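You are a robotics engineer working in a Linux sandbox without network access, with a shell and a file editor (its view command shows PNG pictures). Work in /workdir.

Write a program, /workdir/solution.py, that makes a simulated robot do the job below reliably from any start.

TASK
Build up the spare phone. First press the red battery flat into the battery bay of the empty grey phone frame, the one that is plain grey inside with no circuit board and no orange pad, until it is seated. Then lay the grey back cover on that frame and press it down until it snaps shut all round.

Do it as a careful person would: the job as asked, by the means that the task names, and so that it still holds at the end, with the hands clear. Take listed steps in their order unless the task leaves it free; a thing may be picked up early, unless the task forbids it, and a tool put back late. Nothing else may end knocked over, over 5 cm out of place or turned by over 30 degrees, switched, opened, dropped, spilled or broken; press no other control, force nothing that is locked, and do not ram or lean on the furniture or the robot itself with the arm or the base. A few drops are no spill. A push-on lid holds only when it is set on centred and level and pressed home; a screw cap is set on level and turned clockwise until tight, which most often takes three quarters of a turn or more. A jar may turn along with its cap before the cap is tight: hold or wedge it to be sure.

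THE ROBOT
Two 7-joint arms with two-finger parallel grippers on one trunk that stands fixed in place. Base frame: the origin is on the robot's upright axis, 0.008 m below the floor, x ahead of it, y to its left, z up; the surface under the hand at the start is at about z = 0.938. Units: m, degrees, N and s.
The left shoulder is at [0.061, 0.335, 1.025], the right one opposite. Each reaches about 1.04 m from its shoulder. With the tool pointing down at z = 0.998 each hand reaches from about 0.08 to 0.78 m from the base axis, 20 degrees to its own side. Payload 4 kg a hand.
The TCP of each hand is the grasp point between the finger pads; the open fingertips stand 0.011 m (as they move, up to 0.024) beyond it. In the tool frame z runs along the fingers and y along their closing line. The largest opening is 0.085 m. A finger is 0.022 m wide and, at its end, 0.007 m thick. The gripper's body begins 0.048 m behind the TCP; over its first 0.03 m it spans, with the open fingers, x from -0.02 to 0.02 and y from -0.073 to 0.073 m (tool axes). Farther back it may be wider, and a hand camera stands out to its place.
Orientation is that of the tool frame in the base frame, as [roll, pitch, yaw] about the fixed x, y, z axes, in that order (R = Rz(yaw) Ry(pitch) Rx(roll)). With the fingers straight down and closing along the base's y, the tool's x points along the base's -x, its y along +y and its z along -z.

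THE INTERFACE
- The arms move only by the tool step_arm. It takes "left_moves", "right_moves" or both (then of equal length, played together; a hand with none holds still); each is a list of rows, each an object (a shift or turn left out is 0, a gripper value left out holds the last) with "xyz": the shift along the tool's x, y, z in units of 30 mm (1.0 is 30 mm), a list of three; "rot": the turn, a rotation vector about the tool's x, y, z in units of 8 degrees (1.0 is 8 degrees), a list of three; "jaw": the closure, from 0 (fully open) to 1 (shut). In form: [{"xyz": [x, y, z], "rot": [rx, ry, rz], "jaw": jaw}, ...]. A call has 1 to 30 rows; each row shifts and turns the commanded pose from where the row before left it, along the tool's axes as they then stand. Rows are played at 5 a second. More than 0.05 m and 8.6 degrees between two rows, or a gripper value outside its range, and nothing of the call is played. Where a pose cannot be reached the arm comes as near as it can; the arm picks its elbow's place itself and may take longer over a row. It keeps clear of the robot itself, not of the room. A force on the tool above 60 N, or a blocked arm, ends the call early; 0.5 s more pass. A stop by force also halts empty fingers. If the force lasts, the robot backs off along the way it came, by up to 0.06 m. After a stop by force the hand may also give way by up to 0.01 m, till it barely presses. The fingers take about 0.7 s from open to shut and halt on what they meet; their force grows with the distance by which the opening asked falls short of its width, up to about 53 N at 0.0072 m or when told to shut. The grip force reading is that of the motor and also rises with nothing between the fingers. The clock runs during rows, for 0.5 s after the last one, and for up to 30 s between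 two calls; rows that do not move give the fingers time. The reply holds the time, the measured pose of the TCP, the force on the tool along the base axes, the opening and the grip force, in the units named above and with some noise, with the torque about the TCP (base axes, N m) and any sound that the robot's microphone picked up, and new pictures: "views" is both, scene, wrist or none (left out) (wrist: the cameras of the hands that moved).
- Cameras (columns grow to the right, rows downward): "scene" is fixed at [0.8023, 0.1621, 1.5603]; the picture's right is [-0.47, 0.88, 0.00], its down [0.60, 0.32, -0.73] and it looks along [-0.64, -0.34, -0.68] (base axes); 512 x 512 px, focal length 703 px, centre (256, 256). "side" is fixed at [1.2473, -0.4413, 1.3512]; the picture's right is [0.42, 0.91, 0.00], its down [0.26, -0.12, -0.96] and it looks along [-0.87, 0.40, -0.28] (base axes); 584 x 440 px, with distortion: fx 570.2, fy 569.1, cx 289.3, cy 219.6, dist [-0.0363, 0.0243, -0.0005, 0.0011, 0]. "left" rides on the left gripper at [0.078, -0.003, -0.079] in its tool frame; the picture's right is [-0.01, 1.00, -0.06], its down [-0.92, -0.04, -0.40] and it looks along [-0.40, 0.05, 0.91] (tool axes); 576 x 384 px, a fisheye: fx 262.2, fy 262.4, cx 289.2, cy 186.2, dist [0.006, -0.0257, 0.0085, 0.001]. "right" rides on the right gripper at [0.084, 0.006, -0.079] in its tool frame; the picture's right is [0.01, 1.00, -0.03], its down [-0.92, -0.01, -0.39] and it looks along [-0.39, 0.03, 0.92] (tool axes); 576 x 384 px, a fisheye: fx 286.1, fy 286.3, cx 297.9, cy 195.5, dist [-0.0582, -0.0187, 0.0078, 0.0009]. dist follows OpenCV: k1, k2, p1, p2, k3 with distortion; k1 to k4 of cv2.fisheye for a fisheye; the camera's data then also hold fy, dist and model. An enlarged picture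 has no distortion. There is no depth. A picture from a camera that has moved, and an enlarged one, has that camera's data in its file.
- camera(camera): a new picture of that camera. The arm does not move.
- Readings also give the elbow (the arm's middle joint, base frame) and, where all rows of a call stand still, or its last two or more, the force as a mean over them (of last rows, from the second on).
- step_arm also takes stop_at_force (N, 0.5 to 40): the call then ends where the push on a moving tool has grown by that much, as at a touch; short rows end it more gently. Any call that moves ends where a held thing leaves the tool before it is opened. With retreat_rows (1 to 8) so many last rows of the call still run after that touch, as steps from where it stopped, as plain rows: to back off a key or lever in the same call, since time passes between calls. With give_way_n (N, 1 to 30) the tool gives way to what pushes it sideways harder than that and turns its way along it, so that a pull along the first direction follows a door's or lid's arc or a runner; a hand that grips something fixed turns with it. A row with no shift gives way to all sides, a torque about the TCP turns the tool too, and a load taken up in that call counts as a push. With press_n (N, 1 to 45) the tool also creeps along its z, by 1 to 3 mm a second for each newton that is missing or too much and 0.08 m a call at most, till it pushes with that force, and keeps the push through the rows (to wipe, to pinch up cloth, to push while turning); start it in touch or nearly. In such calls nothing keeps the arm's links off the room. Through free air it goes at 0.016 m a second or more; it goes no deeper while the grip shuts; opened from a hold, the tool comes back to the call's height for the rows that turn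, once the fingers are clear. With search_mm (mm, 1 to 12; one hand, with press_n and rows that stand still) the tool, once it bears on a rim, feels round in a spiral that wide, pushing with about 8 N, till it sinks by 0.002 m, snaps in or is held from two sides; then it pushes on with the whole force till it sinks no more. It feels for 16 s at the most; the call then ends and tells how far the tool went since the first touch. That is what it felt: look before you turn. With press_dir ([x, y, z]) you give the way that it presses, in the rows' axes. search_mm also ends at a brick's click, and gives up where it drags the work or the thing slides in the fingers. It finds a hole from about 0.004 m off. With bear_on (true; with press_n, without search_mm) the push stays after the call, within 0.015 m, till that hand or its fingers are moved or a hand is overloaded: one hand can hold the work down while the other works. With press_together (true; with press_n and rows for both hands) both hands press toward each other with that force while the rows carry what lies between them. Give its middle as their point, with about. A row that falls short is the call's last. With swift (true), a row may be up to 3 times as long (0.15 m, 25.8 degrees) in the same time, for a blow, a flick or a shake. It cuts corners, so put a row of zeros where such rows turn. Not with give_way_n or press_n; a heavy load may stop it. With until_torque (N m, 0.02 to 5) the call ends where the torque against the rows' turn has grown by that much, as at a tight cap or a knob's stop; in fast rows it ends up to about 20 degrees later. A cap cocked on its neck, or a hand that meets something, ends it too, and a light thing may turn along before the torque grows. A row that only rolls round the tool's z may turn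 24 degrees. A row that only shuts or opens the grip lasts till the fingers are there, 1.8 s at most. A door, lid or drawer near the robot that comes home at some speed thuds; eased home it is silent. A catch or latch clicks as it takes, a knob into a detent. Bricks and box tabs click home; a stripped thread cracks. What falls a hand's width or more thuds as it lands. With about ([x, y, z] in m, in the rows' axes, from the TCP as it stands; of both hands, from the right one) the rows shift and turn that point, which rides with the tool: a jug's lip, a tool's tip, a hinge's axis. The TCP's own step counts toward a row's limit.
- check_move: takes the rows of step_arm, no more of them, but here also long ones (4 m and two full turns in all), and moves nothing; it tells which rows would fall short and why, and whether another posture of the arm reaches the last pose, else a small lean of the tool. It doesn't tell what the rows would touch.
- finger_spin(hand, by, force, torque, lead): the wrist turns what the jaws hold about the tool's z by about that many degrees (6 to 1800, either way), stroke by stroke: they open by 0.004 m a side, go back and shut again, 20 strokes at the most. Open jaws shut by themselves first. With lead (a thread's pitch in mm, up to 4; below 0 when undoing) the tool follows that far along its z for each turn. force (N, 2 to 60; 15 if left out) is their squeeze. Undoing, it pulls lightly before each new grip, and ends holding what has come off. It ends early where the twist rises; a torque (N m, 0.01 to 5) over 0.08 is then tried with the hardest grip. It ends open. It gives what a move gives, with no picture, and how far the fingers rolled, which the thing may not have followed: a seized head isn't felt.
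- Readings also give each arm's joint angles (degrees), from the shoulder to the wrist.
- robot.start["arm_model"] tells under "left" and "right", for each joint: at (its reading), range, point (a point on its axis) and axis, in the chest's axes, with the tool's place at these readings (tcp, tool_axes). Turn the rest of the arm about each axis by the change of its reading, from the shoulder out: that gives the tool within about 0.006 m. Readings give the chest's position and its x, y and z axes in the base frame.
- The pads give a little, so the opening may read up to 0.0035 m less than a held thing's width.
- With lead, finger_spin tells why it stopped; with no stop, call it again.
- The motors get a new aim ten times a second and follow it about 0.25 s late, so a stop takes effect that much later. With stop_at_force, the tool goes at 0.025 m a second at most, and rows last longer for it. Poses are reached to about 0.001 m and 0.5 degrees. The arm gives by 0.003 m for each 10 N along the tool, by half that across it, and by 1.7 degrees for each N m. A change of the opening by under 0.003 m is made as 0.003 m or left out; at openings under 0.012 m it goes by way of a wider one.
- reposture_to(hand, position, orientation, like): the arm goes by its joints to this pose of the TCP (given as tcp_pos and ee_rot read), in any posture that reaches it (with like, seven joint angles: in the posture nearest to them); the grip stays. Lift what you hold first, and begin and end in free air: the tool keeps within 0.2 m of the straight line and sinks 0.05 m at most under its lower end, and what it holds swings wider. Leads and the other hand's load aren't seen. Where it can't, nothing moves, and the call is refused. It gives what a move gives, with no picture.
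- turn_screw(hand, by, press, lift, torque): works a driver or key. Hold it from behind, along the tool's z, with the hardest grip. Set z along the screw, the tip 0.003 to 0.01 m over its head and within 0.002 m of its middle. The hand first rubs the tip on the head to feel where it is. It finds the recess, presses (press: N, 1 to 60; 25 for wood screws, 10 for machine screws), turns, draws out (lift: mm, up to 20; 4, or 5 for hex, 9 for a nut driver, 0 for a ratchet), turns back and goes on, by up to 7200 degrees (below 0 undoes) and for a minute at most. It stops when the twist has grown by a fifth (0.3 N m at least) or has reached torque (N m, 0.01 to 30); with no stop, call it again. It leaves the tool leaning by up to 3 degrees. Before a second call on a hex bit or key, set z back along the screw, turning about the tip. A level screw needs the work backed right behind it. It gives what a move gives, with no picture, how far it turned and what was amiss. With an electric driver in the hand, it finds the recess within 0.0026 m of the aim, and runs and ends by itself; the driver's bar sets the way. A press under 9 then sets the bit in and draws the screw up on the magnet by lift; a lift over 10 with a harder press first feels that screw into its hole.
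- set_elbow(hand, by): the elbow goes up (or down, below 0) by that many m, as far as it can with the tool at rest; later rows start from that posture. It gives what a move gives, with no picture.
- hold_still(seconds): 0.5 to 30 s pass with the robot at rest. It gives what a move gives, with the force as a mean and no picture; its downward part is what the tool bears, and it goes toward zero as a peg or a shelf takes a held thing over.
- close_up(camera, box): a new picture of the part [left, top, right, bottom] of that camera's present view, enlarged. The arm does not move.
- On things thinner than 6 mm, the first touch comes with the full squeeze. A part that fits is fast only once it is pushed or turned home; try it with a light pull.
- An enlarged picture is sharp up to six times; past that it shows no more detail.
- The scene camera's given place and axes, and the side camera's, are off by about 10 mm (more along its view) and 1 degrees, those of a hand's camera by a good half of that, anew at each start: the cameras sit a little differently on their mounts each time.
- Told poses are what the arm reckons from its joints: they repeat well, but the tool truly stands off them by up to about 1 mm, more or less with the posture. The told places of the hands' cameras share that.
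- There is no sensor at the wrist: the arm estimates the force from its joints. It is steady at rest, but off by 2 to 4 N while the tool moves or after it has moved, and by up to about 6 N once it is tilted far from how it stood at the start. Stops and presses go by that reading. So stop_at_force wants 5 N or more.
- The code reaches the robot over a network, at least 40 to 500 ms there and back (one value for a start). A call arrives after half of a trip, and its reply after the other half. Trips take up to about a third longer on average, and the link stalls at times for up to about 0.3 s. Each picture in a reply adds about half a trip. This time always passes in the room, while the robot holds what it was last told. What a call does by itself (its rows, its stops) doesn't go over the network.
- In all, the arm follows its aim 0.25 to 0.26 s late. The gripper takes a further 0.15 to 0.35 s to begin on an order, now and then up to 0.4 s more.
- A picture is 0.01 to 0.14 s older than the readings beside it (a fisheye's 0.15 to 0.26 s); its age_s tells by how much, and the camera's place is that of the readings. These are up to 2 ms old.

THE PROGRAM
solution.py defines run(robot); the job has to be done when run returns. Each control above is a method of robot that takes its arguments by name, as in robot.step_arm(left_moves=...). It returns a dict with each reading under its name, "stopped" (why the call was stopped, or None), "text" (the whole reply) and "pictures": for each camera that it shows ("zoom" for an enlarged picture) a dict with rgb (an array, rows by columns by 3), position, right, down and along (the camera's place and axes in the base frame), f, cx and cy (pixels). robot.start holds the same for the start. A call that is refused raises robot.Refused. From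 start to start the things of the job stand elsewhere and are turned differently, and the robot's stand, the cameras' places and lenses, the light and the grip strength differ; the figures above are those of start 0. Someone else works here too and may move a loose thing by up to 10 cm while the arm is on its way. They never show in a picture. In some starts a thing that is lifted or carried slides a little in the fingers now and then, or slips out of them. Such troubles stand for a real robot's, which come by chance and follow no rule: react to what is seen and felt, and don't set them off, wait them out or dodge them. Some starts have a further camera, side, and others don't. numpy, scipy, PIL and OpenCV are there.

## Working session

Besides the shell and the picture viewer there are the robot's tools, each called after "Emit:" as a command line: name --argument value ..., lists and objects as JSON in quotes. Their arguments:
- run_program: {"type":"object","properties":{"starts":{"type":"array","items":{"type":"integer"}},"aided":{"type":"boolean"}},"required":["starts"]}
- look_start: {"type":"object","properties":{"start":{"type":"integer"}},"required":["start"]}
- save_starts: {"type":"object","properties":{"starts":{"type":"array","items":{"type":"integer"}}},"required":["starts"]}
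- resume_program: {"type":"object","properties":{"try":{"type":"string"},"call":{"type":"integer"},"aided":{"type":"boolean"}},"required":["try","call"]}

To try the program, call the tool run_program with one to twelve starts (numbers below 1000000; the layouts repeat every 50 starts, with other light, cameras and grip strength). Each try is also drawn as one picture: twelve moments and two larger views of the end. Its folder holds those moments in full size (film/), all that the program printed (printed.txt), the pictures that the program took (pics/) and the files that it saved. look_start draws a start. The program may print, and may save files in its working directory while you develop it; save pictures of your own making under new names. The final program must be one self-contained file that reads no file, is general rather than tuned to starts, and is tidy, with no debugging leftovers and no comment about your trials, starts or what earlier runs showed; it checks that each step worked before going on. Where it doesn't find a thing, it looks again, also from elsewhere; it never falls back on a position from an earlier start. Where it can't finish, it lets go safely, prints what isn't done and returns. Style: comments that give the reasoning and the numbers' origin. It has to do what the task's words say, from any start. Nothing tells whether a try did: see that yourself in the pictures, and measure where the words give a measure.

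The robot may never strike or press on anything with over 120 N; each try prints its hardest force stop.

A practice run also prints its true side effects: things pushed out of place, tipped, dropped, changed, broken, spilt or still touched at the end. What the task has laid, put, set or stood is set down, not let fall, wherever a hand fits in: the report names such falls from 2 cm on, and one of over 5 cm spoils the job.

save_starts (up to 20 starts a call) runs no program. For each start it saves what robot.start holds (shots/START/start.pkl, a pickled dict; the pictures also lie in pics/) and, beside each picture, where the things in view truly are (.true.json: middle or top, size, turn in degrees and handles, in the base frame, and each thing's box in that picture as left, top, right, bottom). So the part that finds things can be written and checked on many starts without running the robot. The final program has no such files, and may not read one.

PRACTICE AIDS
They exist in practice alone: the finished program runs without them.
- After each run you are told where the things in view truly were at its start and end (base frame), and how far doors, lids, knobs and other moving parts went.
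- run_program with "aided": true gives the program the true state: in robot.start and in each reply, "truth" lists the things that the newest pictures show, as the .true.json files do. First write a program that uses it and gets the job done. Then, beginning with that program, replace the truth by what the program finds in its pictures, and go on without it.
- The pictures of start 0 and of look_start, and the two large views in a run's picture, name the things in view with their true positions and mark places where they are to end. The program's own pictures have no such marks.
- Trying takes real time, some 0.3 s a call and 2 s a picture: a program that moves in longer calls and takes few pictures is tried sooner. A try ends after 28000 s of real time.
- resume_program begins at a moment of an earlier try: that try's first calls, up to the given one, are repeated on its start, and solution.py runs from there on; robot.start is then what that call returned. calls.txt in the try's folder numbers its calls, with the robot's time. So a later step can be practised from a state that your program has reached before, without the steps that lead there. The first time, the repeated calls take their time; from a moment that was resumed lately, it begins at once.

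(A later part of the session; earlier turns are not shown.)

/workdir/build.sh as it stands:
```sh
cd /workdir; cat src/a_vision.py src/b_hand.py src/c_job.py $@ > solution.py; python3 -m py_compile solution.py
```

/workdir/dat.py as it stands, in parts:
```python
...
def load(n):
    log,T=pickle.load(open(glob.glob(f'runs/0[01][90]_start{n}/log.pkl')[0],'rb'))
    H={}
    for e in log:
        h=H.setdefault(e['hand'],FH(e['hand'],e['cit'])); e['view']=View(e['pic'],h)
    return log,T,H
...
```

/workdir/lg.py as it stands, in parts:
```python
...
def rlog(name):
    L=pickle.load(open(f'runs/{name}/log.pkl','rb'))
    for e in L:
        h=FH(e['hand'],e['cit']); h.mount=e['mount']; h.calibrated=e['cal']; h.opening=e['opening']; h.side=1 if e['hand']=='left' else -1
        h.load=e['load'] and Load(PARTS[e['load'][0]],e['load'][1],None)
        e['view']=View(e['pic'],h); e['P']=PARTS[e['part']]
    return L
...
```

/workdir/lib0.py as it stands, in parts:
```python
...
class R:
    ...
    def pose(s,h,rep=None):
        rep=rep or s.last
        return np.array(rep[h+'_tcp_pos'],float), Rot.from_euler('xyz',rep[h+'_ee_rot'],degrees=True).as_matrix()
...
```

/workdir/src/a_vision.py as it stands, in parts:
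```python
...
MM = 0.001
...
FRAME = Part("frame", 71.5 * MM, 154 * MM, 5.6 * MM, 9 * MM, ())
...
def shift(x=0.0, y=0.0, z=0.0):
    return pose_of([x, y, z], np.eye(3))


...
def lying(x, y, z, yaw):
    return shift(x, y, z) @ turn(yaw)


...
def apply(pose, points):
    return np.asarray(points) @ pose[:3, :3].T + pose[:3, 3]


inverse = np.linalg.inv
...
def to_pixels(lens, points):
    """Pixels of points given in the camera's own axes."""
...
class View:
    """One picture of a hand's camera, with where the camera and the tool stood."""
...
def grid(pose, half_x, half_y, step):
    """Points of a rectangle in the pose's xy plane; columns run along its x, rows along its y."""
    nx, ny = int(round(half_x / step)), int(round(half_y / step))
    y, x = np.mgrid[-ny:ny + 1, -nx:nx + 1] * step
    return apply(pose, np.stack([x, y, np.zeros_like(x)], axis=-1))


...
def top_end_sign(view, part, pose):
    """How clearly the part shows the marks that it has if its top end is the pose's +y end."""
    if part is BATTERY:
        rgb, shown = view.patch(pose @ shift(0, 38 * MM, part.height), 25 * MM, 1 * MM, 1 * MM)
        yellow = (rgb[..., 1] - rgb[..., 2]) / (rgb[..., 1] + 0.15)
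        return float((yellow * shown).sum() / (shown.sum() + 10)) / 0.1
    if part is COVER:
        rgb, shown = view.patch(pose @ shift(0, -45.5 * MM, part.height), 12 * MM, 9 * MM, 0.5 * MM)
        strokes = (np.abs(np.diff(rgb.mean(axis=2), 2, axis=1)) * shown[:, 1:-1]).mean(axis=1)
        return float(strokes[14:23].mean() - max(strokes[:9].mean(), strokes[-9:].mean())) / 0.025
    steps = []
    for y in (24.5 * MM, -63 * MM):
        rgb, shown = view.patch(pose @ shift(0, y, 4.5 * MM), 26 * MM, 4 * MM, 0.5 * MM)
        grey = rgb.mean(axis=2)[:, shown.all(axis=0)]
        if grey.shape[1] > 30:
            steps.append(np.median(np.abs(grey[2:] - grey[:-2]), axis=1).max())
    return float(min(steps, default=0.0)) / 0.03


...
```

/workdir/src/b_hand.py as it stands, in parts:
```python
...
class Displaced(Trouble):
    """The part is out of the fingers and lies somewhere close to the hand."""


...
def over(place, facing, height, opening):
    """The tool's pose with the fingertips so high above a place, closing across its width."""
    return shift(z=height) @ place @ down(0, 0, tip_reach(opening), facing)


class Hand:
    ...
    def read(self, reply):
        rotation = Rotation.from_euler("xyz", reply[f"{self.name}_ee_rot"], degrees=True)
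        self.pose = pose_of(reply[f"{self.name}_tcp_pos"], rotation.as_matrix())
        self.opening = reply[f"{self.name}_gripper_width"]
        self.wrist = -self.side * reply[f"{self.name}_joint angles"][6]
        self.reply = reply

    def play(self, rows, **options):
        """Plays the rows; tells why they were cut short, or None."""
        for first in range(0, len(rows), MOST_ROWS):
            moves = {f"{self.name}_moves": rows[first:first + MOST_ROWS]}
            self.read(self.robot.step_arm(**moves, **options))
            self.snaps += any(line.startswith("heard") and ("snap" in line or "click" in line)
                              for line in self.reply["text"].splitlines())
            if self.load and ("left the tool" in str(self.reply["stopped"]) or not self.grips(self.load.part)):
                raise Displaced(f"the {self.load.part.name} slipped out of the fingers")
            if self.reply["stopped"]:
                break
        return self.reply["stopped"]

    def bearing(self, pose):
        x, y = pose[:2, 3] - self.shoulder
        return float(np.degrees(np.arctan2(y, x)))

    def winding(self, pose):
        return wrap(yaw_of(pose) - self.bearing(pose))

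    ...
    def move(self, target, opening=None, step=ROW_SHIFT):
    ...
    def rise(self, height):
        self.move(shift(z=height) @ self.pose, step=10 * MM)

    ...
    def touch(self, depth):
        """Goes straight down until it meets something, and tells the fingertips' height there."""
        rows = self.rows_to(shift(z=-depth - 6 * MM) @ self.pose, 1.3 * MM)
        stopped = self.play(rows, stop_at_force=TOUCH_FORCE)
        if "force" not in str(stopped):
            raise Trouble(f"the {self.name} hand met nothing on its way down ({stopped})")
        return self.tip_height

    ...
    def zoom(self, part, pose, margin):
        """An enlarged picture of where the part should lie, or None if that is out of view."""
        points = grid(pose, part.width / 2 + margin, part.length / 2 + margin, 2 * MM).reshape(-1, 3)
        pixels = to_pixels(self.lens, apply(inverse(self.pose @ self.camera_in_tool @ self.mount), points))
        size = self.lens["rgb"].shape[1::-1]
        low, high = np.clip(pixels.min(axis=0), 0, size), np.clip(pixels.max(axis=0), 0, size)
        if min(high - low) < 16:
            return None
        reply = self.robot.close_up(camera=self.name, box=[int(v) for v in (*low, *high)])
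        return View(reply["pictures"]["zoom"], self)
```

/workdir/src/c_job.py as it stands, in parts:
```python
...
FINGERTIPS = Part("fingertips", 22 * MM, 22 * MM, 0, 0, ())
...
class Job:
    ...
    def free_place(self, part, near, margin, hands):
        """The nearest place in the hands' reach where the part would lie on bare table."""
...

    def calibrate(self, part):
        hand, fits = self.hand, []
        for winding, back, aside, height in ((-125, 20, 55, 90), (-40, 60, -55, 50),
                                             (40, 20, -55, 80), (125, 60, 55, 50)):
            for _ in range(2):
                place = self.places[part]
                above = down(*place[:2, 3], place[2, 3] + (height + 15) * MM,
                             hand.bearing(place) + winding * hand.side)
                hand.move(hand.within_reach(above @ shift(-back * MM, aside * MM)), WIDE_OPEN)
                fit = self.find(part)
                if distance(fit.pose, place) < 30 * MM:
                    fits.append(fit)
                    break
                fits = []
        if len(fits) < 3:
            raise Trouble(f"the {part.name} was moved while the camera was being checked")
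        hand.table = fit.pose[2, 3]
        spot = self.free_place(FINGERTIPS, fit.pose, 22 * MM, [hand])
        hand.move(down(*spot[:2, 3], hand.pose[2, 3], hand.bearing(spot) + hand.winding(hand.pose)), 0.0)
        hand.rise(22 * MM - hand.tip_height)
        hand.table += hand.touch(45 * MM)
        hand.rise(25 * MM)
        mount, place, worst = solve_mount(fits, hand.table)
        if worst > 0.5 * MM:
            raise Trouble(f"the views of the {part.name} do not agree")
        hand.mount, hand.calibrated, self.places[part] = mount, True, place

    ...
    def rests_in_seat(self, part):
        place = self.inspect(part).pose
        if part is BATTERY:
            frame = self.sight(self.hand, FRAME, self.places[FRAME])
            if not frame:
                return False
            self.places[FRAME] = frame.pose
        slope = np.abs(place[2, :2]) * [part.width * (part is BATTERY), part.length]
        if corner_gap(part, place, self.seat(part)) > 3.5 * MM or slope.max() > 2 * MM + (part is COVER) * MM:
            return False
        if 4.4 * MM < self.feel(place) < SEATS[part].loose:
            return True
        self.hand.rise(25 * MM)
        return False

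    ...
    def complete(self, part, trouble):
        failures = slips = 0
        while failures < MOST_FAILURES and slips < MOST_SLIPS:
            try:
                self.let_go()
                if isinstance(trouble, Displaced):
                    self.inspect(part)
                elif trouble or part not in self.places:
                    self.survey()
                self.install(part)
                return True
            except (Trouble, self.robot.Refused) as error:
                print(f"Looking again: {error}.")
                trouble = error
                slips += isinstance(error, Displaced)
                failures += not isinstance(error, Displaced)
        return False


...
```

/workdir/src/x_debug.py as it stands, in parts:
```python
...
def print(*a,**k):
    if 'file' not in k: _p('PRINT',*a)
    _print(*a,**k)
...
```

Emit:
run_program --starts '[0]'

```text
start 0: the program ran to its end; ended at 764 s after 605 calls; force stops 0; side effects: none; picture: runs/016_start0/film.png
truly, at the start (base frame, m): spare phone frame middle [0.42, -0.027, 0.941], turned -96.0 degrees; grey back cover middle [0.446, -0.195, 0.941], turned -175.0 degrees; red phone battery middle [0.425, 0.13, 0.94], turned 87.0 degrees; scrap shield can middle [0.603, 0.082, 0.946], turned 106.0 degrees; scrap shield can middle [0.598, 0.063, 0.946], turned -134.0 degrees; steel scrap dish middle [0.606, 0.071, 0.947], turned 106.0 degrees; battery bracket middle [0.603, -0.119, 0.945], turned to 0.0 degrees (shut 0.0, open 95.0); scrap shield can middle [0.617, 0.069, 0.946], turned -14.0 degrees; black phone under repair middle [0.625, -0.123, 0.941], turned 139.0 degrees; corroded green board middle [0.62, 0.233, 0.939], turned -174.0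 degrees; green phone battery middle [0.638, -0.108, 0.942], turned 139.0 degrees; cleaner start button middle [0.705, 0.197, 1.011], slid to -0.0 (shut 0.0, open 0.003); phone power key middle [0.57, -0.377, 0.941], slid to -0.0 (shut 0.0, open 0.001); black back cover middle [0.609, -0.361, 0.942], turned 173.0 degrees; hot plate dial middle [0.706, 0.025, 0.996], turned to 0.0 degrees (shut 0.0, open 90.0); customer phone middle [0.609, -0.361, 0.941], turned 173.0 degrees
truly, at the end (base frame, m): spare phone frame middle [0.473, 0.008, 0.941], turned -98.0 degrees; alcohol dispenser dish middle [0.61, -0.499, 1.023], slid to -0.0 (shut 0.0, open 0.005); alcohol dispenser middle [0.61, -0.499, 0.977], turned 94.0 degrees; phone power key middle [0.57, -0.377, 0.941], slid to -0.0 (shut 0.0, open 0.001); black back cover middle [0.609, -0.361, 0.942], turned 173.0 degrees; customer phone middle [0.609, -0.361, 0.941], turned 173.0 degrees; grey back cover middle [0.446, -0.195, 0.941], turned -175.0 degrees; blue opening pick middle [0.746, -0.451, 0.948], turned 106.0 degrees; corroded green board middle [0.62, 0.233, 0.939], turned -174.0 degrees; phone middle frame middle [0.732, -0.356, 0.95], turned 179.0 degrees; coin vibration motor middle [0.711, -0.287, 0.952], turned 179.0 degrees; soldering iron lead middle [0.689, 0.67, 0.942]; small steel strip middle [0.728, -0.288, 0.952], turned 179.0 degrees; cleaner start button middle [0.705, 0.197, 1.011], slid to -0.0 (shut 0.0, open 0.003); small green antenna board middle [0.747, -0.288, 0.952], turned 179.0 degrees; curing lamp button middle [0.815, 0.352, 1.007], slid to -0.0 (shut 0.0, open 0.003)
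truly, parts that move: battery bracket turns from 0 (shut) to 95 (open) degrees: 0 at the start, 0 to 0 on the way, 0 at the end; cleaner start button slides from 0 (shut) to 3 (open) mm: -0 at the start, -0 to -0 on the way, -0 at the end; phone power key slides from 0 (shut) to 1 (open) mm: -0 at the start, -0 to -0 on the way, -0 at the end; hot plate dial turns from 0 (shut) to 90 (open) degrees: 0 at the start, 0 to 0 on the way, 0 at the end; alcohol dispenser dish slides from 0 (shut) to 5 (open) mm: -0 at the start, -0 to -0 on the way, -0 at the end; curing lamp button slides from 0 (shut) to 3 (open) mm: -0 at the start, -0 to -0 on the way, -0 at the end
ry had to be slid to a better place.
Looking again: the battery had to be slid to a better place.
Looking again: the battery had to be slid to a better place.
Looking again: the battery had to be slid to a better place.
Looking again: the battery had to be slid to a better place.
Looking again: the battery had to be slid to a better place.
Looking again: the battery had to be slid to a better place.
Looking again: the battery had to be slid to a better place.
Looking again: the battery had to be slid to a better place.
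Looking again: the battery had to be slid to a better place.
Looking again: the battery had to be slid to a better place.
Looking again: the battery had to be slid to a better place.
Looking again: the battery had to be slid to a better place.
Looking again: the battery had to be slid to a better place.
Looking again: the battery had to be slid to a better place.
Looking again: the battery had to be slid to a better place.
Looking again: the battery had to be slid to a better place.
Looking again: the battery had to be slid to a better place.
Looking again: the battery had to be slid to a better place.
Looking again: the battery had to be slid to a better place.
Looking again: the battery had to be slid to a better place.
Looking again: the battery had to be slid to a better place.
Looking again: the battery had to be slid to a better place.
Looking again: the battery had to be slid to a better place.
Looking again: the battery had to be slid to a better place.
Looking again: the battery had to be slid to a better place.
Looking again: the battery had to be slid to a better place.
Looking again: the battery had to be slid to a better place.
Looking again: the battery had to be slid to a better place.
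Looking again: the battery had to be slid to a better place.
Looking again: the battery had to be slid to a better place.
Looking again: the battery had to be slid to a better place.
Looking again: the battery had to be slid to a better place.
Looking again: the battery had to be slid to a better place.
Looking again: the battery had to be slid to a better place.
Looking again: the battery had to be slid to a better place.
Looking again: the battery had to be slid to a better place.
Looking again: the battery had to be slid to a better place.
Looking again: the battery had to be slid to a better place.
Looking again: the battery had to be slid to a better place.
Not done: the battery is not pressed home.
Not done: the cover is not pressed home.
```

```bash
cd /workdir && cut -c1-220 runs/016_start0/dbg.txt | sed -n 15,75p; python3 lg.py 016_start0 | sed -n 9,22p | cut -c1-170
```

```text
  46.8    not recognised: log 7
  46.8 sight  left frame [419.95 -27.74 943.20 y-96.35 t0.00] -> None
  46.8 sight  left frame [467.45 4.76 948.66 y81.00 t0.00] -> Fit(1.00 [472.02 7.78 942.87 y-98.46 t0.17])
  49.7 sight  left frame [472.02 7.78 942.87 y-98.46 t0.17] -> Fit(1.00 [472.22 7.65 943.18 y-98.46 t0.06])
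  49.7 > pick  battery Fit(1.00 [472.22 7.65 943.18 y-98.46 t0.06])
  55.9 sight  left battery [417.17 127.47 937.90 y86.81 t0.50] -> Fit(1.00 [424.77 129.62 943.18 y86.82 t0.07])
  63.7 PRINT Looking again: the left hand met nothing on its way down (None).
  63.7 > survey 
  77.3 sight  left frame [471.38 7.60 943.20 y81.00 t0.00] -> Fit(1.00 [472.60 7.36 943.47 y-98.42 t0.06])
  77.3 sight  left battery [423.88 127.60 943.20 y87.00 t0.00] -> Fit(1.00 [424.91 129.28 943.63 y86.81 t0.06])
  77.3    not recognised: log 13
  77.3 sight  right cover [476.00 5.20 938.00 y81.00 t0.00] -> None
  77.3 sight  right cover [451.00 -199.80 938.00 y6.00 t0.00] -> Fit(1.00 [449.91 -197.77 942.50 y-174.83 t1.24])
  77.3 > call_up  (left -90) frame
  88.9 sight  left frame [472.60 7.36 943.47 y-98.42 t0.06] -> Fit(1.00 [472.18 7.34 942.90 y-98.43 t0.13])
  88.9 > pick  battery Fit(1.00 [472.18 7.34 942.90 y-98.43 t0.13])
  95.1 sight  left battery [424.91 129.28 943.63 y86.81 t0.06] -> Fit(1.00 [424.74 129.51 943.38 y86.79 t0.13])
 103.1 touch -5.60
 107.9 > lay  battery Fit(1.00 [472.18 7.34 942.90 y-98.43 t0.13])
 107.9 > look_past_load 
 107.9 > carry  [485.12 94.63 942.71 y-98.43 t0.13]
 115.6 sight  left frame [472.18 7.34 942.90 y-98.43 t0.13] -> Fit(0.83 [472.41 7.17 942.69 y-98.48 t0.23])
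 115.6 > carry  [452.40 10.27 942.92 y-98.43 t0.13]
 117.9 check_load change [ 0.09 -0.5   5.61] [ 0.41 -0.03 -0.01]
 119.5       aim err 0.07 0.31 11.28 yaw 0.02
 122.2       landed -0.04 0.20 5.38 yaw 0.02
 122.2 lower  [452.40 10.27 942.92 y-98.43 t0.13] 0.80 -> 5.38
 122.2 > release 
 127.6 sight  left battery [452.60 10.28 948.58 y-98.41 t0.13] -> Fit(1.00 [452.73 10.60 946.97 y-98.22 t0.72])
 127.6 sight  left frame [472.18 7.34 942.90 y-98.43 t0.13] -> Fit(1.00 [472.51 7.28 943.39 y-98.29 t0.15])
 138.5    #74 step_arm  [0.4532, 0.0094, 0.967] [1.0, -0.8, 1.6] 0.0 [24.0, 32.7, -25.5, 80.1, 14.7, 70.1, 137.0] ['heard: snap']
 138.5 feel  [452.73 10.60 946.97 y-98.22 t0.72] -> 0.00
 140.2 rests_in_seat  battery -> False
 140.2 PRINT Looking again: the battery lies askew on the frame.
 140.2 > survey 
 148.2 sight  left frame [473.53 7.55 943.20 y81.00 t0.00] -> Fit(1.00 [472.88 7.38 943.04 y-98.32 t0.15])
 148.2 sight  left battery [453.53 7.55 943.20 y81.00 t0.00] -> Fit(1.00 [452.75 10.31 945.52 y-98.02 t0.76])
 148.2    not recognised: log 23
 148.2 sight  right cover [476.20 4.50 938.00 y81.00 t0.00] -> None
 148.2 sight  right cover [451.20 -198.00 938.00 y6.00 t0.00] -> Fit(1.00 [449.86 -197.83 942.34 y-174.84 t1.23])
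 148.2 > call_up  (left 90) frame
 160.1 sight  left battery [452.75 10.31 945.52 y-98.02 t0.76] -> Fit(0.92 [452.16 10.39 945.74 y-98.10 t1.14])
 160.1    not recognised: log 26
 160.1 sight  left frame [472.88 7.38 943.04 y-98.32 t0.15] -> None
 160.1 rests_in_seat  battery -> False
 160.1 > pick  battery None
 162.1 sight  left battery [452.16 10.39 945.74 y-98.10 t1.14] -> Fit(0.92 [452.55 10.35 945.74 y-98.05 t1.16])
 162.1 room [2 2 2 2 2 2 2 2 2 2 2 2 2 2 2 2 2 2 2 2 2]
 162.1 > shove  battery
 172.1 PRINT Looking again: the battery had to be slid to a better place.
 173.5 sight  left battery [452.55 10.35 945.74 y-98.05 t1.16] -> Fit(0.93 [452.12 10.49 945.89 y-98.09 t1.15])
 173.5 > call_up  (left 90) frame
 175.1 sight  left battery [452.12 10.49 945.89 y-98.09 t1.15] -> Fit(0.93 [452.48 10.27 945.55 y-98.05 t1.14])
 175.1    not recognised: log 30
 175.1 sight  left frame [472.88 7.38 943.04 y-98.32 t0.15] -> None
 175.1 rests_in_seat  battery -> False
 175.1 > pick  battery None
 177.0 sight  left battery [452.48 10.27 945.55 y-98.05 t1.14] -> Fit(0.92 [452.37 10.37 945.74 y-98.07 t1.17])
 177.0 room [2 2 2 2 2 2 2 2 2 2 2 2 2 2 2 2 2 2 2 2 2]
 177.0 > shove  battery
 186.9 PRINT Looking again: the battery had to be slid to a better place.
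8 46.8 left frame ((10, 10, 1.5, 0.3, 0.3, 5),) [467.45 4.76 943.20 y81.00 t0.00] [472.02 7.78 942.87 y-98.46 t0.17]
9 49.7 left frame ((10, 10, 1.5, 0.3, 0.3, 5),) [472.02 7.78 943.20 y-98.46 t0.00] [472.22 7.65 943.18 y-98.46 t0.06]
10 55.9 left battery ((10, 10, 4, 2, 2, 5),) [417.17 127.47 943.20 y86.81 t0.00] [424.77 129.62 943.18 y86.82 t0.07]
11 77.3 left frame ((10, 10, 1.5, 0.3, 0.3, 5),) [471.38 7.60 943.20 y81.00 t0.00] [472.60 7.36 943.47 y-98.42 t0.06]
12 77.3 left battery ((10, 10, 4, 2, 2, 5),) [423.88 127.60 943.20 y87.00 t0.00] [424.91 129.28 943.63 y86.81 t0.06]
13 77.3 right cover ((10, 10, 10, 2, 2, 5),) [476.00 5.20 938.00 y81.00 t0.00] None
14 77.3 right cover ((10, 10, 10, 2, 2, 5),) [451.00 -199.80 938.00 y6.00 t0.00] [449.91 -197.77 942.50 y-174.83 t1.24]
15 88.9 left frame ((10, 10, 1.5, 0.3, 0.3, 5),) [472.60 7.36 943.20 y-98.42 t0.00] [472.18 7.34 942.90 y-98.43 t0.13]
16 95.1 left battery ((10, 10, 4, 2, 2, 5),) [424.91 129.28 943.20 y86.81 t0.00] [424.74 129.51 943.38 y86.79 t0.13]
17 115.6 left frame ((10, 10, 1.5, 0.3, 0.3, 5),) [472.18 7.34 943.20 y-98.43 t0.00] [472.41 7.17 942.69 y-98.48 t0.23]
18 117.9 left battery ((1, 3, 1, 2, 0.4, 1),) [452.41 10.23 956.68 y-98.47 t0.17] [451.90 10.20 962.29 y-98.48 t0.43]
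19 127.6 left battery ((10, 10, 4, 2, 2, 5),) [452.60 10.28 943.20 y-98.41 t0.00] [452.73 10.60 946.97 y-98.22 t0.72]
20 127.6 left frame ((10, 10, 1.5, 0.3, 0.3, 5),) [472.18 7.34 943.20 y-98.43 t0.00] [472.51 7.28 943.39 y-98.29 t0.15]
21 148.2 left frame ((10, 10, 1.5, 0.3, 0.3, 5),) [473.53 7.55 943.20 y81.00 t0.00] [472.88 7.38 943.04 y-98.32 t0.15]
```

```bash
cd /workdir && cut -c1-220 runs/016_start0/dbg.txt | sed -n 1,15p; python3 lg.py 016_start0 26 25 17 20
```

```text
   0.0 > survey 
   5.1    #2 reposture_to  [0.4501, -0.1497, 1.2035] [1.2, -0.4, -1.5] 0.0852 [22.2, 17.9, -4.0, 56.1, 1.2, 106.2, 149.8] []
   6.4 sight  left frame [410.30 -24.00 951.89 y84.00 t0.00] -> Fit(1.00 [412.66 -29.95 939.27 y-96.35 t0.60])
   6.4 sight  left battery [417.80 126.00 938.00 y87.00 t0.00] -> Fit(1.00 [417.17 127.47 937.90 y86.81 t0.50])
   6.4 sight  right cover [451.30 -197.50 938.00 y6.00 t0.00] -> Fit(1.00 [450.06 -197.40 942.83 y-174.82 t1.24])
   6.4 hole_detail view [450.06 -197.40 942.83 y-174.82 t1.24] -> 26.60
   6.4 > call_up  (left -90) frame
  16.4 sight  left frame [412.66 -29.95 939.27 y-96.35 t0.60] -> Fit(1.00 [413.08 -28.77 938.06 y-96.30 t0.58])
  20.0 sight  left frame [413.08 -28.77 938.06 y-96.30 t0.58] -> Fit(1.00 [419.92 -34.45 937.20 y-96.34 t0.54])
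  23.9 sight  left frame [419.92 -34.45 937.20 y-96.34 t0.54] -> Fit(1.00 [426.80 -28.61 936.98 y-96.41 t0.50])
  27.8 sight  left frame [426.80 -28.61 936.98 y-96.41 t0.50] -> Fit(1.00 [421.26 -21.13 937.59 y-96.37 t0.66])
  27.8 free_place  fingertips [421.26 -21.13 937.59 y-96.37 t0.66] 22.00 (left) -> [421.26 50.87 937.59 y-96.37 t0.00]
  36.3 touch 5.61
  37.9 mount [-1.05  7.84 -2.61] [-0.25  0.42  0.16] ([419.95 -27.74 943.20 y-96.35 t0.00] 0.10)
  46.8    not recognised: log 7
  unrecognised; plain fit 1.0 [471.96 7.56 943.19 y-98.32 t0.03] [5.614125728607178, 5.382860203584036] 0.00012077294685990338
```

View /tmp/m.png

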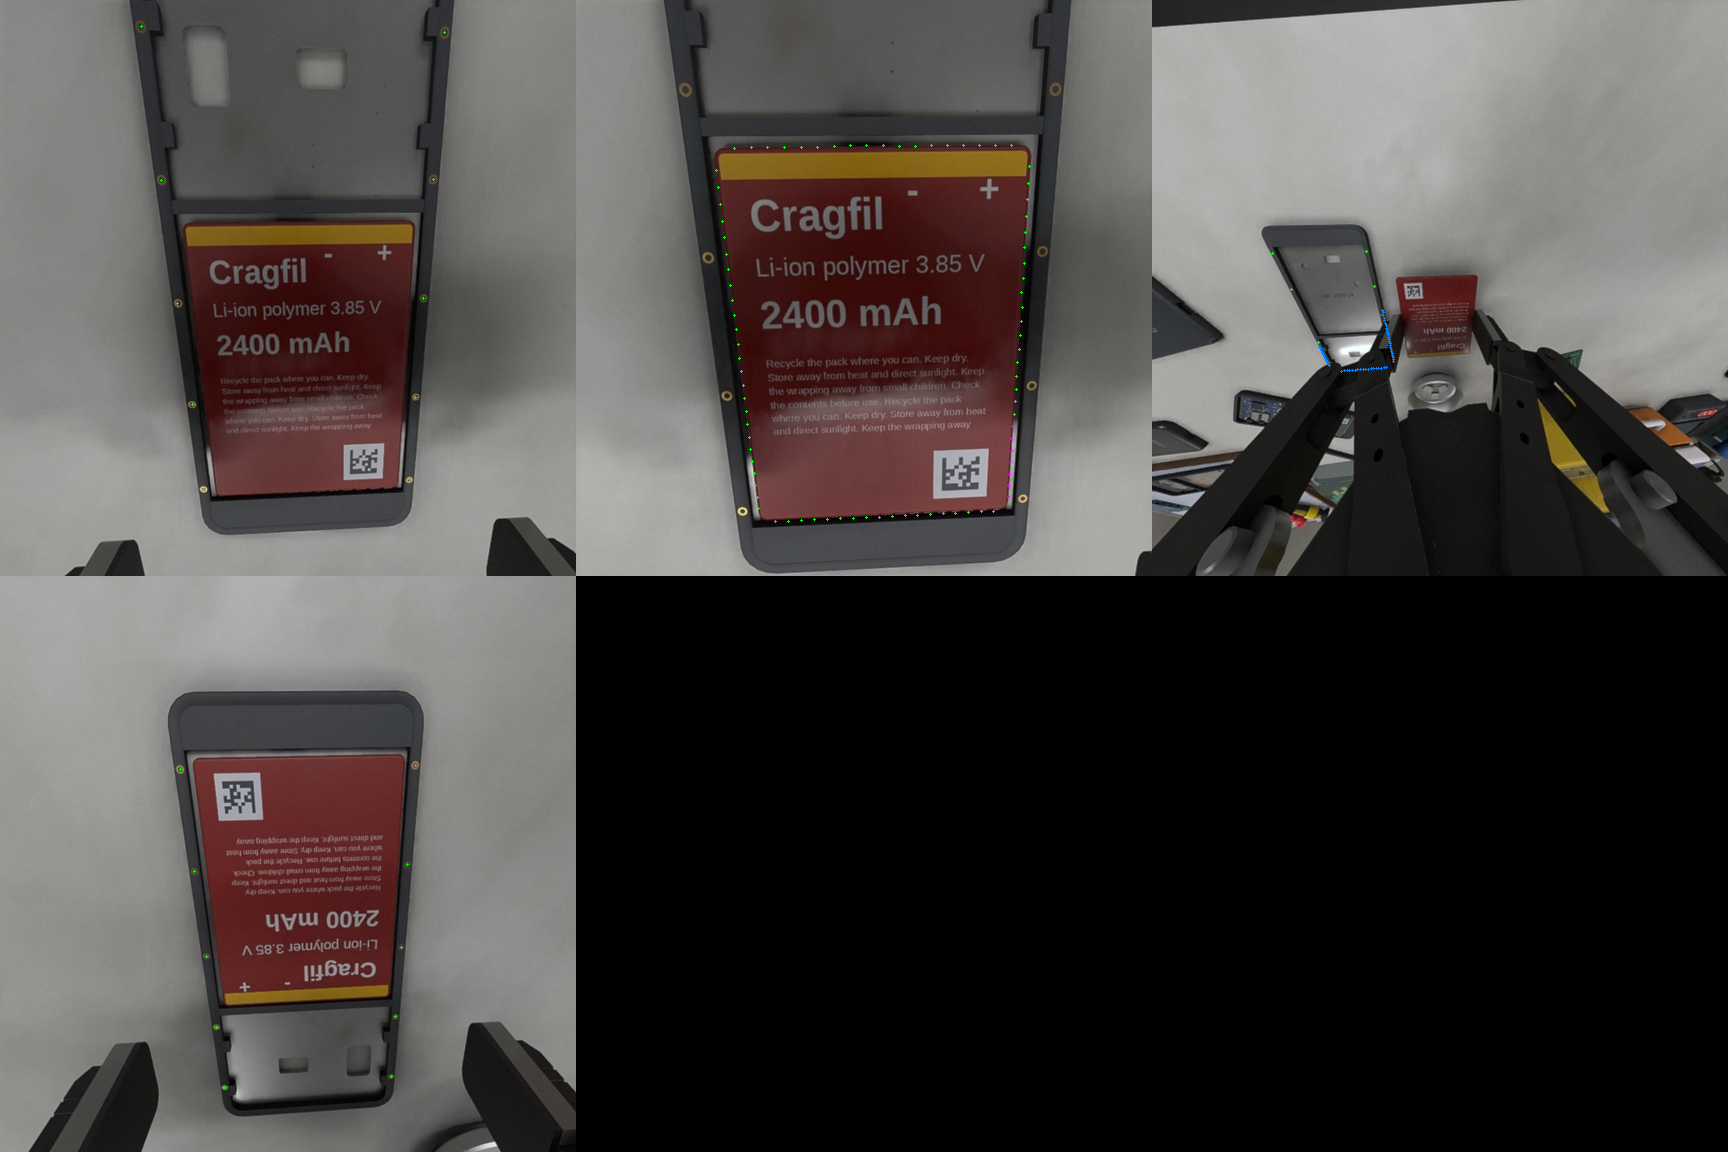

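```bash
cd /workdir && cat > /tmp/a.py <<'E'
exec(open('lg.py').read().split("if __name__")[0])
L=rlog('016_start0')
for i in (9,10,17,18,19,20,26):
    e=L[i]; p=e['pic']; print(i,{k:v for k,v in p.items() if k not in('rgb',)},p['rgb'].shape)
E
python3 /tmp/a.py; ls runs/016_start0/pics | head -40 | tr '\n' ' '
```

```text
9 {'position': array([0.43, 0.01, 1.07]), 'right': array([0.16, 0.98, 0.07]), 'down': array([ 0.9 , -0.17,  0.4 ]), 'along': array([ 0.4 , -0.  , -0.91]), 'f': 419.9, 'cx': 318.8, 'cy': 398.7, 'age_s': 0.247} (576, 576, 3)
10 {'position': array([0.46, 0.13, 1.07]), 'right': array([-0.07, -1.  ,  0.06]), 'down': array([-0.91,  0.09,  0.4 ]), 'along': array([-0.4 , -0.03, -0.92]), 'f': 608.8, 'cx': 328.7, 'cy': 428.5, 'age_s': 0.226} (576, 576, 3)
17 {'position': array([0.41, 0.1 , 1.05]), 'right': array([0.16, 0.98, 0.06]), 'down': array([ 0.9 , -0.17,  0.4 ]), 'along': array([ 0.4 , -0.01, -0.91]), 'f': 134.3, 'cx': 287.8, 'cy': 287.8, 'age_s': 0.233} (576, 576, 3)
18 {'position': array([0.37, 0.02, 1.05]), 'right': array([0.16, 0.99, 0.07]), 'down': array([ 0.9 , -0.17,  0.4 ]), 'along': array([ 0.41, -0.01, -0.91]), 'f': 644.6, 'cx': 315.5, 'cy': 187.9, 'age_s': 0.251} (576, 576, 3)
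19 {'position': array([0.41, 0.01, 1.07]), 'right': array([0.16, 0.98, 0.07]), 'down': array([ 0.9 , -0.17,  0.4 ]), 'along': array([ 0.41, -0.01, -0.91]), 'f': 614.7, 'cx': 325.7, 'cy': 424.7, 'age_s': 0.242} (576, 576, 3)
20 {'position': array([0.41, 0.01, 1.07]), 'right': array([0.16, 0.98, 0.07]), 'down': array([ 0.9 , -0.17,  0.4 ]), 'along': array([ 0.41, -0.01, -0.91]), 'f': 405.6, 'cx': 316.1, 'cy': 366.6, 'age_s': 0.245} (576, 576, 3)
26 {'position': array([0.5 , 0.01, 1.07]), 'right': array([-0.15, -0.99,  0.07]), 'down': array([-0.9 ,  0.17,  0.4 ]), 'along': array([-0.41, -0.  , -0.91]), 'f': 451.4, 'cx': 323.8, 'cy': 429.3, 'age_s': 0.249} (576, 576, 3)
000_left.json 000_left.png 000_right.json 000_right.png 000_scene.json 000_scene.png 000_side.json 000_side.png 005_left.json 005_left.png 006_right.json 006_right.png 007_zoom.json 007_zoom.png 008_zoom.json 008_zoom.png 009_zoom.json 009_zoom.png 014_zoom.json 014_zoom.png 017_zoom.json 017_zoom.png 019_zoom.json 019_zoom.png 022_zoom.json 022_zoom.png 031_zoom.json 031_zoom.png 032_left.json 032_left.png 033_zoom.json 033_zoom.png 036_zoom.json 036_zoom.png 039_zoom.json 039_zoom.png 050_left.json 050_left.png 051_right.json 051_right.png 
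```

```bash
cd /workdir && python3 - <<'E'
s=open('src/b_hand.py').read()
a=s.index('        points = grid(pose, part.width / 2 + margin'); b=s.index('        return View(reply["pictures"]["zoom"]')
s=s[:a]+'''        points = grid(pose, part.width / 2 + margin, part.length / 2 + margin, 2 * MM).reshape(-1, 3)
        seen = apply(inverse(self.pose @ self.camera_in_tool @ self.mount), points)
        slopes = np.clip(seen[:, :2] / np.maximum(seen[:, 2:], MM), -1.5, 1.5)
        far_x, far_y = np.abs(slopes).max(axis=0)
        low, high = (np.clip(np.diag(to_pixels(self.lens, np.array([[x, far_y, 1], [far_x, y, 1]]))),
                             0, self.lens["rgb"].shape[1::-1]) for x, y in (slopes.min(axis=0), slopes.max(axis=0)))
        if min(high - low) < 16:
            return None
        reply = self.robot.close_up(camera=self.name, box=[int(v) for v in (*low, *high)])
'''+s[b:]
s=s.replace('''    """The part is out of the fingers and lies somewhere close to the hand."""
''','''    """The part is not in the fingers but lies somewhere close to the hand."""


class Slipped(Displaced):
    """The part has slipped out of the fingers, which is bad luck and no sign of a wrong plan."""
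''')
s=s.replace('raise Displaced(f"the {self.load.part.name} slipped','raise Slipped(f"the {self.load.part.name} slipped')
open('src/b_hand.py','w').write(s)

s=open('src/a_vision.py').read()
s=s.replace('''        if grey.shape[1] > 30:
''','''        if grey.shape[1] > 30 and np.mean(rgb[..., 0] > 1.25 * rgb[..., 2]) < 0.55:
''')
open('src/a_vision.py','w').write(s)

s=open('src/c_job.py').read()
s=s.replace('''            if not frame:
                return False
            self.places[FRAME] = frame.pose
''','''            if frame:
                self.places[FRAME] = frame.pose
''')
a=s.index('        hand.table = fit.pose[2, 3]\n'); b=s.index('        mount, place, worst')
s=s[:a]+'''        hand.table = fit.pose[2, 3]
        hand.table += min(self.feel_table(fit.pose @ shift(x=aside)) for aside in (-0.1, 0.1))
'''+s[b:]
s=s.replace('''    def calibrate(self, part):
''','''    def feel_table(self, near):
        """How much higher than thought the table is, by a touch on a bare spot."""
        hand = self.hand
        spot = self.free_place(FINGERTIPS, near, 22 * MM, [hand])
        yaw = hand.bearing(spot) + hand.winding(hand.pose)
        hand.move(over(lying(*spot[:3, 3], yaw), 0, 45 * MM, 0.0), 0.0)
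        hand.rise(-23 * MM)
        height = hand.touch(45 * MM)
        hand.rise(45 * MM)
        return height

    def calibrate(self, part):
''')
s=s.replace('''                slips += isinstance(error, Displaced)
                failures += not isinstance(error, Displaced)
''','''                slips += isinstance(error, Slipped)
                failures += not isinstance(error, Slipped)
                if not isinstance(error, Slipped) and failures % 4 == 0:
                    self.hand.calibrated = False
''')
open('src/c_job.py','w').write(s)
E
sh build.sh src/x_debug.py
```

```text
(no output)
```

Emit:
run_program --starts '[0,1]'

```text
start 0: the program ran to its end; ended at 259 s after 132 calls; force stops 0; side effects: none; picture: runs/017_start0/film.png
truly, at the start (base frame, m): spare phone frame middle [0.42, -0.027, 0.941], turned -96.0 degrees; grey back cover middle [0.446, -0.195, 0.941], turned -175.0 degrees; red phone battery middle [0.425, 0.13, 0.94], turned 87.0 degrees; scrap shield can middle [0.603, 0.082, 0.946], turned 106.0 degrees; scrap shield can middle [0.598, 0.063, 0.946], turned -134.0 degrees; steel scrap dish middle [0.606, 0.071, 0.947], turned 106.0 degrees; battery bracket middle [0.603, -0.119, 0.945], turned to 0.0 degrees (shut 0.0, open 95.0); scrap shield can middle [0.617, 0.069, 0.946], turned -14.0 degrees; black phone under repair middle [0.625, -0.123, 0.941], turned 139.0 degrees; corroded green board middle [0.62, 0.233, 0.939], turned -174.0 degrees; green phone battery middle [0.638, -0.108, 0.942], turned 139.0 degrees; cleaner start button middle [0.705, 0.197, 1.011], slid to -0.0 (shut 0.0, open 0.003); phone power key middle [0.57, -0.377, 0.941], slid to -0.0 (shut 0.0, open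 0.001); black back cover middle [0.609, -0.361, 0.942], turned 173.0 degrees; hot plate dial middle [0.706, 0.025, 0.996], turned to 0.0 degrees (shut 0.0, open 90.0); customer phone middle [0.609, -0.361, 0.941], turned 173.0 degrees
truly, at the end (base frame, m): spare phone frame middle [0.42, -0.027, 0.941], turned -96.0 degrees; alcohol dispenser dish middle [0.61, -0.499, 1.023], slid to -0.0 (shut 0.0, open 0.005); alcohol dispenser middle [0.61, -0.499, 0.977], turned 94.0 degrees; black back cover middle [0.609, -0.361, 0.942], turned 173.0 degrees; customer phone middle [0.609, -0.361, 0.941], turned 173.0 degrees; blue opening pick middle [0.746, -0.451, 0.948], turned 106.0 degrees; corroded green board middle [0.62, 0.233, 0.939], turned -174.0 degrees; phone middle frame middle [0.732, -0.356, 0.95], turned 179.0 degrees; soldering iron lead middle [0.689, 0.67, 0.942]; coin vibration motor middle [0.711, -0.287, 0.952], turned 179.0 degrees; small steel strip middle [0.728, -0.288, 0.952], turned 179.0 degrees; cleaner start button middle [0.705, 0.197, 1.011], slid to -0.0 (shut 0.0, open 0.003); small green antenna board middle [0.747, -0.288, 0.952], turned 179.0 degrees; curing lamp button middle [0.815, 0.352, 1.007], slid to -0.0 (shut 0.0, open 0.003); blue keypad board middle [0.813, -0.512, 0.95], turned 100.0 degrees; charging port board middle [0.796, -0.36, 0.948], turned 74.0 degrees
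truly, parts that move: battery bracket turns from 0 (shut) to 95 (open) degrees: 0 at the start, 0 to 0 on the way, 0 at the end; cleaner start button slides from 0 (shut) to 3 (open) mm: -0 at the start, -0 to -0 on the way, -0 at the end; phone power key slides from 0 (shut) to 1 (open) mm: -0 at the start, -0 to -0 on the way, -0 at the end; hot plate dial turns from 0 (shut) to 90 (open) degrees: 0 at the start, 0 to 0 on the way, 0 at the end; alcohol dispenser dish slides from 0 (shut) to 5 (open) mm: -0 at the start, -0 to -0 on the way, -0 at the end; curing lamp button slides from 0 (shut) to 3 (open) mm: -0 at the start, -0 to -0 on the way, -0 at the end
The battery is pressed home.
The cover is pressed home.

start 1: the program ran to its end; ended at 296 s after 157 calls; force stops 0; side effects: none; picture: runs/017_start1/film.png
truly, at the start (base frame, m): spare phone frame middle [0.445, 0.022, 0.926], turned 81.0 degrees; red phone battery middle [0.489, 0.141, 0.925], turned 107.0 degrees; grey back cover middle [0.514, -0.159, 0.927], turned -169.0 degrees; scrap shield can middle [0.633, 0.108, 0.932], turned -169.0 degrees; scrap shield can middle [0.647, 0.121, 0.932], turned 71.0 degrees; steel scrap dish middle [0.644, 0.111, 0.933], turned 71.0 degrees; scrap shield can middle [0.651, 0.102, 0.932], turned -49.0 degrees; corroded green board middle [0.668, 0.294, 0.925], turned 179.0 degrees; cleaner start button middle [0.759, 0.244, 0.997], slid to -0.0 (shut 0.0, open 0.003); battery bracket middle [0.693, -0.111, 0.93], turned to 0.0 degrees (shut 0.0, open 95.0); green phone battery middle [0.686, -0.075, 0.927], turned -137.0 degrees; hot plate dial middle [0.772, 0.072, 0.981], turned to 0.0 degrees (shut 0.0, open 90.0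); black phone under repair middle [0.7, -0.089, 0.927], turned -137.0 degrees
truly, at the end (base frame, m): spare phone frame middle [0.518, 0.017, 0.926], turned 82.0 degrees; alcohol dispenser dish middle [0.722, -0.487, 1.009], slid to -0.0 (shut 0.0, open 0.005); alcohol dispenser middle [0.722, -0.487, 0.962], turned 91.0 degrees; black back cover middle [0.699, -0.331, 0.927], turned 173.0 degrees; corroded green board middle [0.668, 0.294, 0.925], turned 179.0 degrees; customer phone middle [0.699, -0.331, 0.926], turned 173.0 degrees; cleaner start button middle [0.759, 0.244, 0.997], slid to -0.0 (shut 0.0, open 0.003)
truly, parts that move: cleaner start button slides from 0 (shut) to 3 (open) mm: -0 at the start, -0 to -0 on the way, -0 at the end; battery bracket turns from 0 (shut) to 95 (open) degrees: 0 at the start, 0 to 0 on the way, 0 at the end; hot plate dial turns from 0 (shut) to 90 (open) degrees: 0 at the start, 0 to 0 on the way, 0 at the end; phone power key slides from 0 (shut) to 1 (open) mm: -0 at the start, -0 to -0 on the way, -0 at the end; alcohol dispenser dish slides from 0 (shut) to 5 (open) mm: -0 at the start, -0 to -0 on the way, -0 at the end; cleaner lid turns from 0 (shut) to 100 (open) degrees: -0 at the start, -0 to -0 on the way, -0 at the end
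Looking again: the frame was moved while the camera was being checked.
The battery is pressed home.
The cover is pressed home.
```

```bash
cd /workdir && cut -c1-200 runs/017_start0/dbg.txt | sed -n '12,200p'
```

```text
  26.1 free_place  fingertips [432.32 78.01 938.22 y-96.32 t0.59] 22.00 (left) -> [432.32 62.01 937.88 y-96.32 t0.00]
  35.7 touch -0.48
  37.8 free_place  fingertips [410.28 -120.77 937.54 y-96.32 t0.59] 22.00 (left) -> [394.28 -88.77 937.88 y-96.32 t0.00]
  47.0 touch -0.48
  49.1 mount [-1.56  5.48  2.7 ] [-0.27  0.37  0.37] ([419.83 -27.75 937.40 y-96.56 t0.00] 0.06)
  58.8 sight  left frame [419.83 -27.75 937.40 y-96.56 t0.00] -> Fit(1.00 [420.10 -27.95 937.16 y-96.56 t0.12])
  58.8 > pick  battery Fit(1.00 [420.10 -27.95 937.16 y-96.56 t0.12])
  64.8 sight  left battery [417.24 127.51 938.24 y86.81 t0.47] -> Fit(1.00 [424.71 129.49 937.10 y86.59 t0.12])
  71.8 touch 0.20
  76.6 > lay  battery Fit(1.00 [420.10 -27.95 937.16 y-96.56 t0.12])
  76.6 > look_past_load 
  76.6 > carry  [430.18 59.72 937.01 y-96.56 t0.12]
  82.3 sight  left frame [420.10 -27.95 937.16 y-96.56 t0.12] -> Fit(1.00 [419.80 -27.94 937.64 y-96.49 t0.04])
  82.3 > carry  [400.23 -25.66 937.19 y-96.56 t0.12]
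  84.5 check_load change [ 0.41 -0.54  0.02] [-0.04 -0.05  0.15]
  86.1       aim err -0.70 0.42 10.49 yaw 0.32
  87.3       aim err 0.21 -0.49 10.69 yaw -0.18
  89.8       landed 0.40 -0.16 5.49 yaw -0.18
  89.8 lower  [400.23 -25.66 937.19 y-96.56 t0.12] 0.80 -> 5.49
  89.8 > release 
  95.2 sight  left battery [400.02 -26.04 942.89 y-96.75 t0.06] -> Fit(1.00 [400.48 -25.77 941.04 y-96.94 t0.66])
  95.2 sight  left frame [420.10 -27.95 937.16 y-96.56 t0.12] -> Fit(1.00 [420.01 -28.11 937.32 y-96.57 t0.11])
 104.4    #53 step_arm  [0.4005, -0.0262, 0.9675] [-1.4, -0.2, 0.5] 0.0 [22.4, 34.4, -40.2, 82.3, 22.6, 71.6, 122.1] ['heard: snap']
 104.4 feel  [400.48 -25.77 941.04 y-96.94 t0.66] -> 6.30
 104.4 rests_in_seat  battery -> True
 104.4 > press  battery
 107.1    #54 step_arm 20 [0.4005, -0.0264, 0.9668] [-3.8, 3.3, 19.7] 0.0 [22.4, 34.3, -40.2, 82.7, 22.8, 71.0, 121.9] []
 113.9 feel  [400.48 -25.77 941.04 y-96.94 t0.66] -> 5.80
 119.5 feel  [377.68 -22.99 940.80 y-96.94 t0.66] -> 5.70
 125.3 feel  [423.27 -28.54 941.28 y-96.94 t0.66] -> 5.70
 127.0 PRINT The battery is pressed home.
 127.0 > call_up  (right 90) frame
 132.1    #67 reposture_to  [0.4498, 0.47, 1.2034] [0.0, -1.0, 0.1] 0.0 [-22.6, 15.4, -3.8, 59.5, 0.8, 105.1, 150.1] []
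 139.5 sight  right frame [420.01 -28.11 937.32 y-96.57 t0.11] -> Fit(1.00 [423.84 -31.07 940.88 y-96.52 t0.16])
 143.3 sight  right frame [423.84 -31.07 940.88 y-96.52 t0.16] -> Fit(1.00 [417.43 -32.04 940.61 y-96.51 t0.20])
 147.0 sight  right frame [417.43 -32.04 940.61 y-96.51 t0.20] -> Fit(1.00 [415.94 -26.52 940.89 y-96.54 t0.33])
 150.8 sight  right frame [415.94 -26.52 940.89 y-96.54 t0.33] -> Fit(1.00 [421.97 -23.85 940.88 y-96.53 t0.24])
 150.8 free_place  fingertips [433.35 75.50 941.22 y-96.53 t0.24] 22.00 (right) -> [433.35 75.50 940.88 y-96.53 t0.00]
 160.4 touch -2.78
 162.5 free_place  fingertips [410.60 -123.20 940.54 y-96.53 t0.24] 22.00 (right) -> [370.60 -123.20 940.88 y-96.53 t0.00]
 171.9 touch -2.98
 174.0 mount [ 2.38 -4.83  1.27] [ 0.07 -0.16  0.07] ([420.16 -28.29 937.90 y-96.63 t0.00] 0.11)
 177.6 sight  right frame [420.16 -28.29 937.90 y-96.63 t0.00] -> Fit(1.00 [420.24 -28.19 937.82 y-96.71 t0.17])
 177.6 > pick  cover Fit(1.00 [420.24 -28.19 937.82 y-96.71 t0.17])
 181.0 sight  right cover [450.13 -197.48 942.79 y-174.83 t1.24] -> Fit(1.00 [446.00 -194.91 938.21 y-175.28 t0.15])
 187.8 touch 0.29
 192.6 > lay  cover Fit(1.00 [420.24 -28.19 937.82 y-96.71 t0.17])
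 192.6 > look_past_load 
 192.6 > carry  [409.08 -123.04 937.83 y-96.71 t0.17]
 195.7 sight  right frame [420.24 -28.19 937.82 y-96.71 t0.17] -> Fit(1.00 [420.66 -28.32 938.05 y-96.69 t0.22])
 195.7 > carry  [420.24 -28.19 937.82 y-96.71 t0.17]
 198.4 check_load change [-0.02  0.53  0.36] [-0.11  0.21 -0.08]
 200.1       aim err -0.70 0.47 11.07 yaw 0.03
 201.3       aim err 0.73 0.28 10.16 yaw -0.47
 202.6       aim err -0.58 -0.62 9.87 yaw 0.43
 203.9       aim err 0.28 -0.18 9.06 yaw -0.07
 205.2       aim err -0.13 0.74 7.87 yaw -0.07
 206.5       aim err 0.15 0.01 8.06 yaw -0.07
 209.2       landed 0.18 -0.19 1.46 yaw -0.07
 209.2 lower  [420.24 -28.19 937.82 y-96.71 t0.17] 0.25 -> 1.46
 209.2 > release 
 214.6 sight  right cover [420.03 -28.34 939.36 y-96.78 t0.24] -> Fit(1.00 [420.96 -28.92 939.90 y-96.57 t0.89])
 223.1 feel  [420.96 -28.92 939.90 y-96.57 t0.89] -> 8.50
 223.1 rests_in_seat  cover -> True
 223.1 > press  cover
 225.8    #115 step_arm 20 [0.4213, -0.0283, 0.9698] [-1.7, -2.4, 19.9] 0.0 [53.6, 25.9, 20.7, 88.8, -9.5, 66.6, -37.6] []
 230.8 feel  [420.96 -28.92 939.90 y-96.57 t0.89] -> 8.40
 233.5    #119 step_arm 36 [0.4219, -0.0286, 0.9683] [-5.2, -4.8, 35.4] 0.0 [53.0, 26.0, 20.2, 88.9, -9.7, 66.4, -37.3] ['heard: snap']
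 239.1 feel  [420.96 -28.92 939.90 y-96.57 t0.89] -> 7.40
 244.7 feel  [377.01 -23.85 940.56 y-96.57 t0.89] -> 7.30
 250.5 feel  [464.90 -33.98 939.24 y-96.57 t0.89] -> 7.20
 252.2 PRINT The cover is pressed home.
 259.4 cpu 4.843462441000001
```

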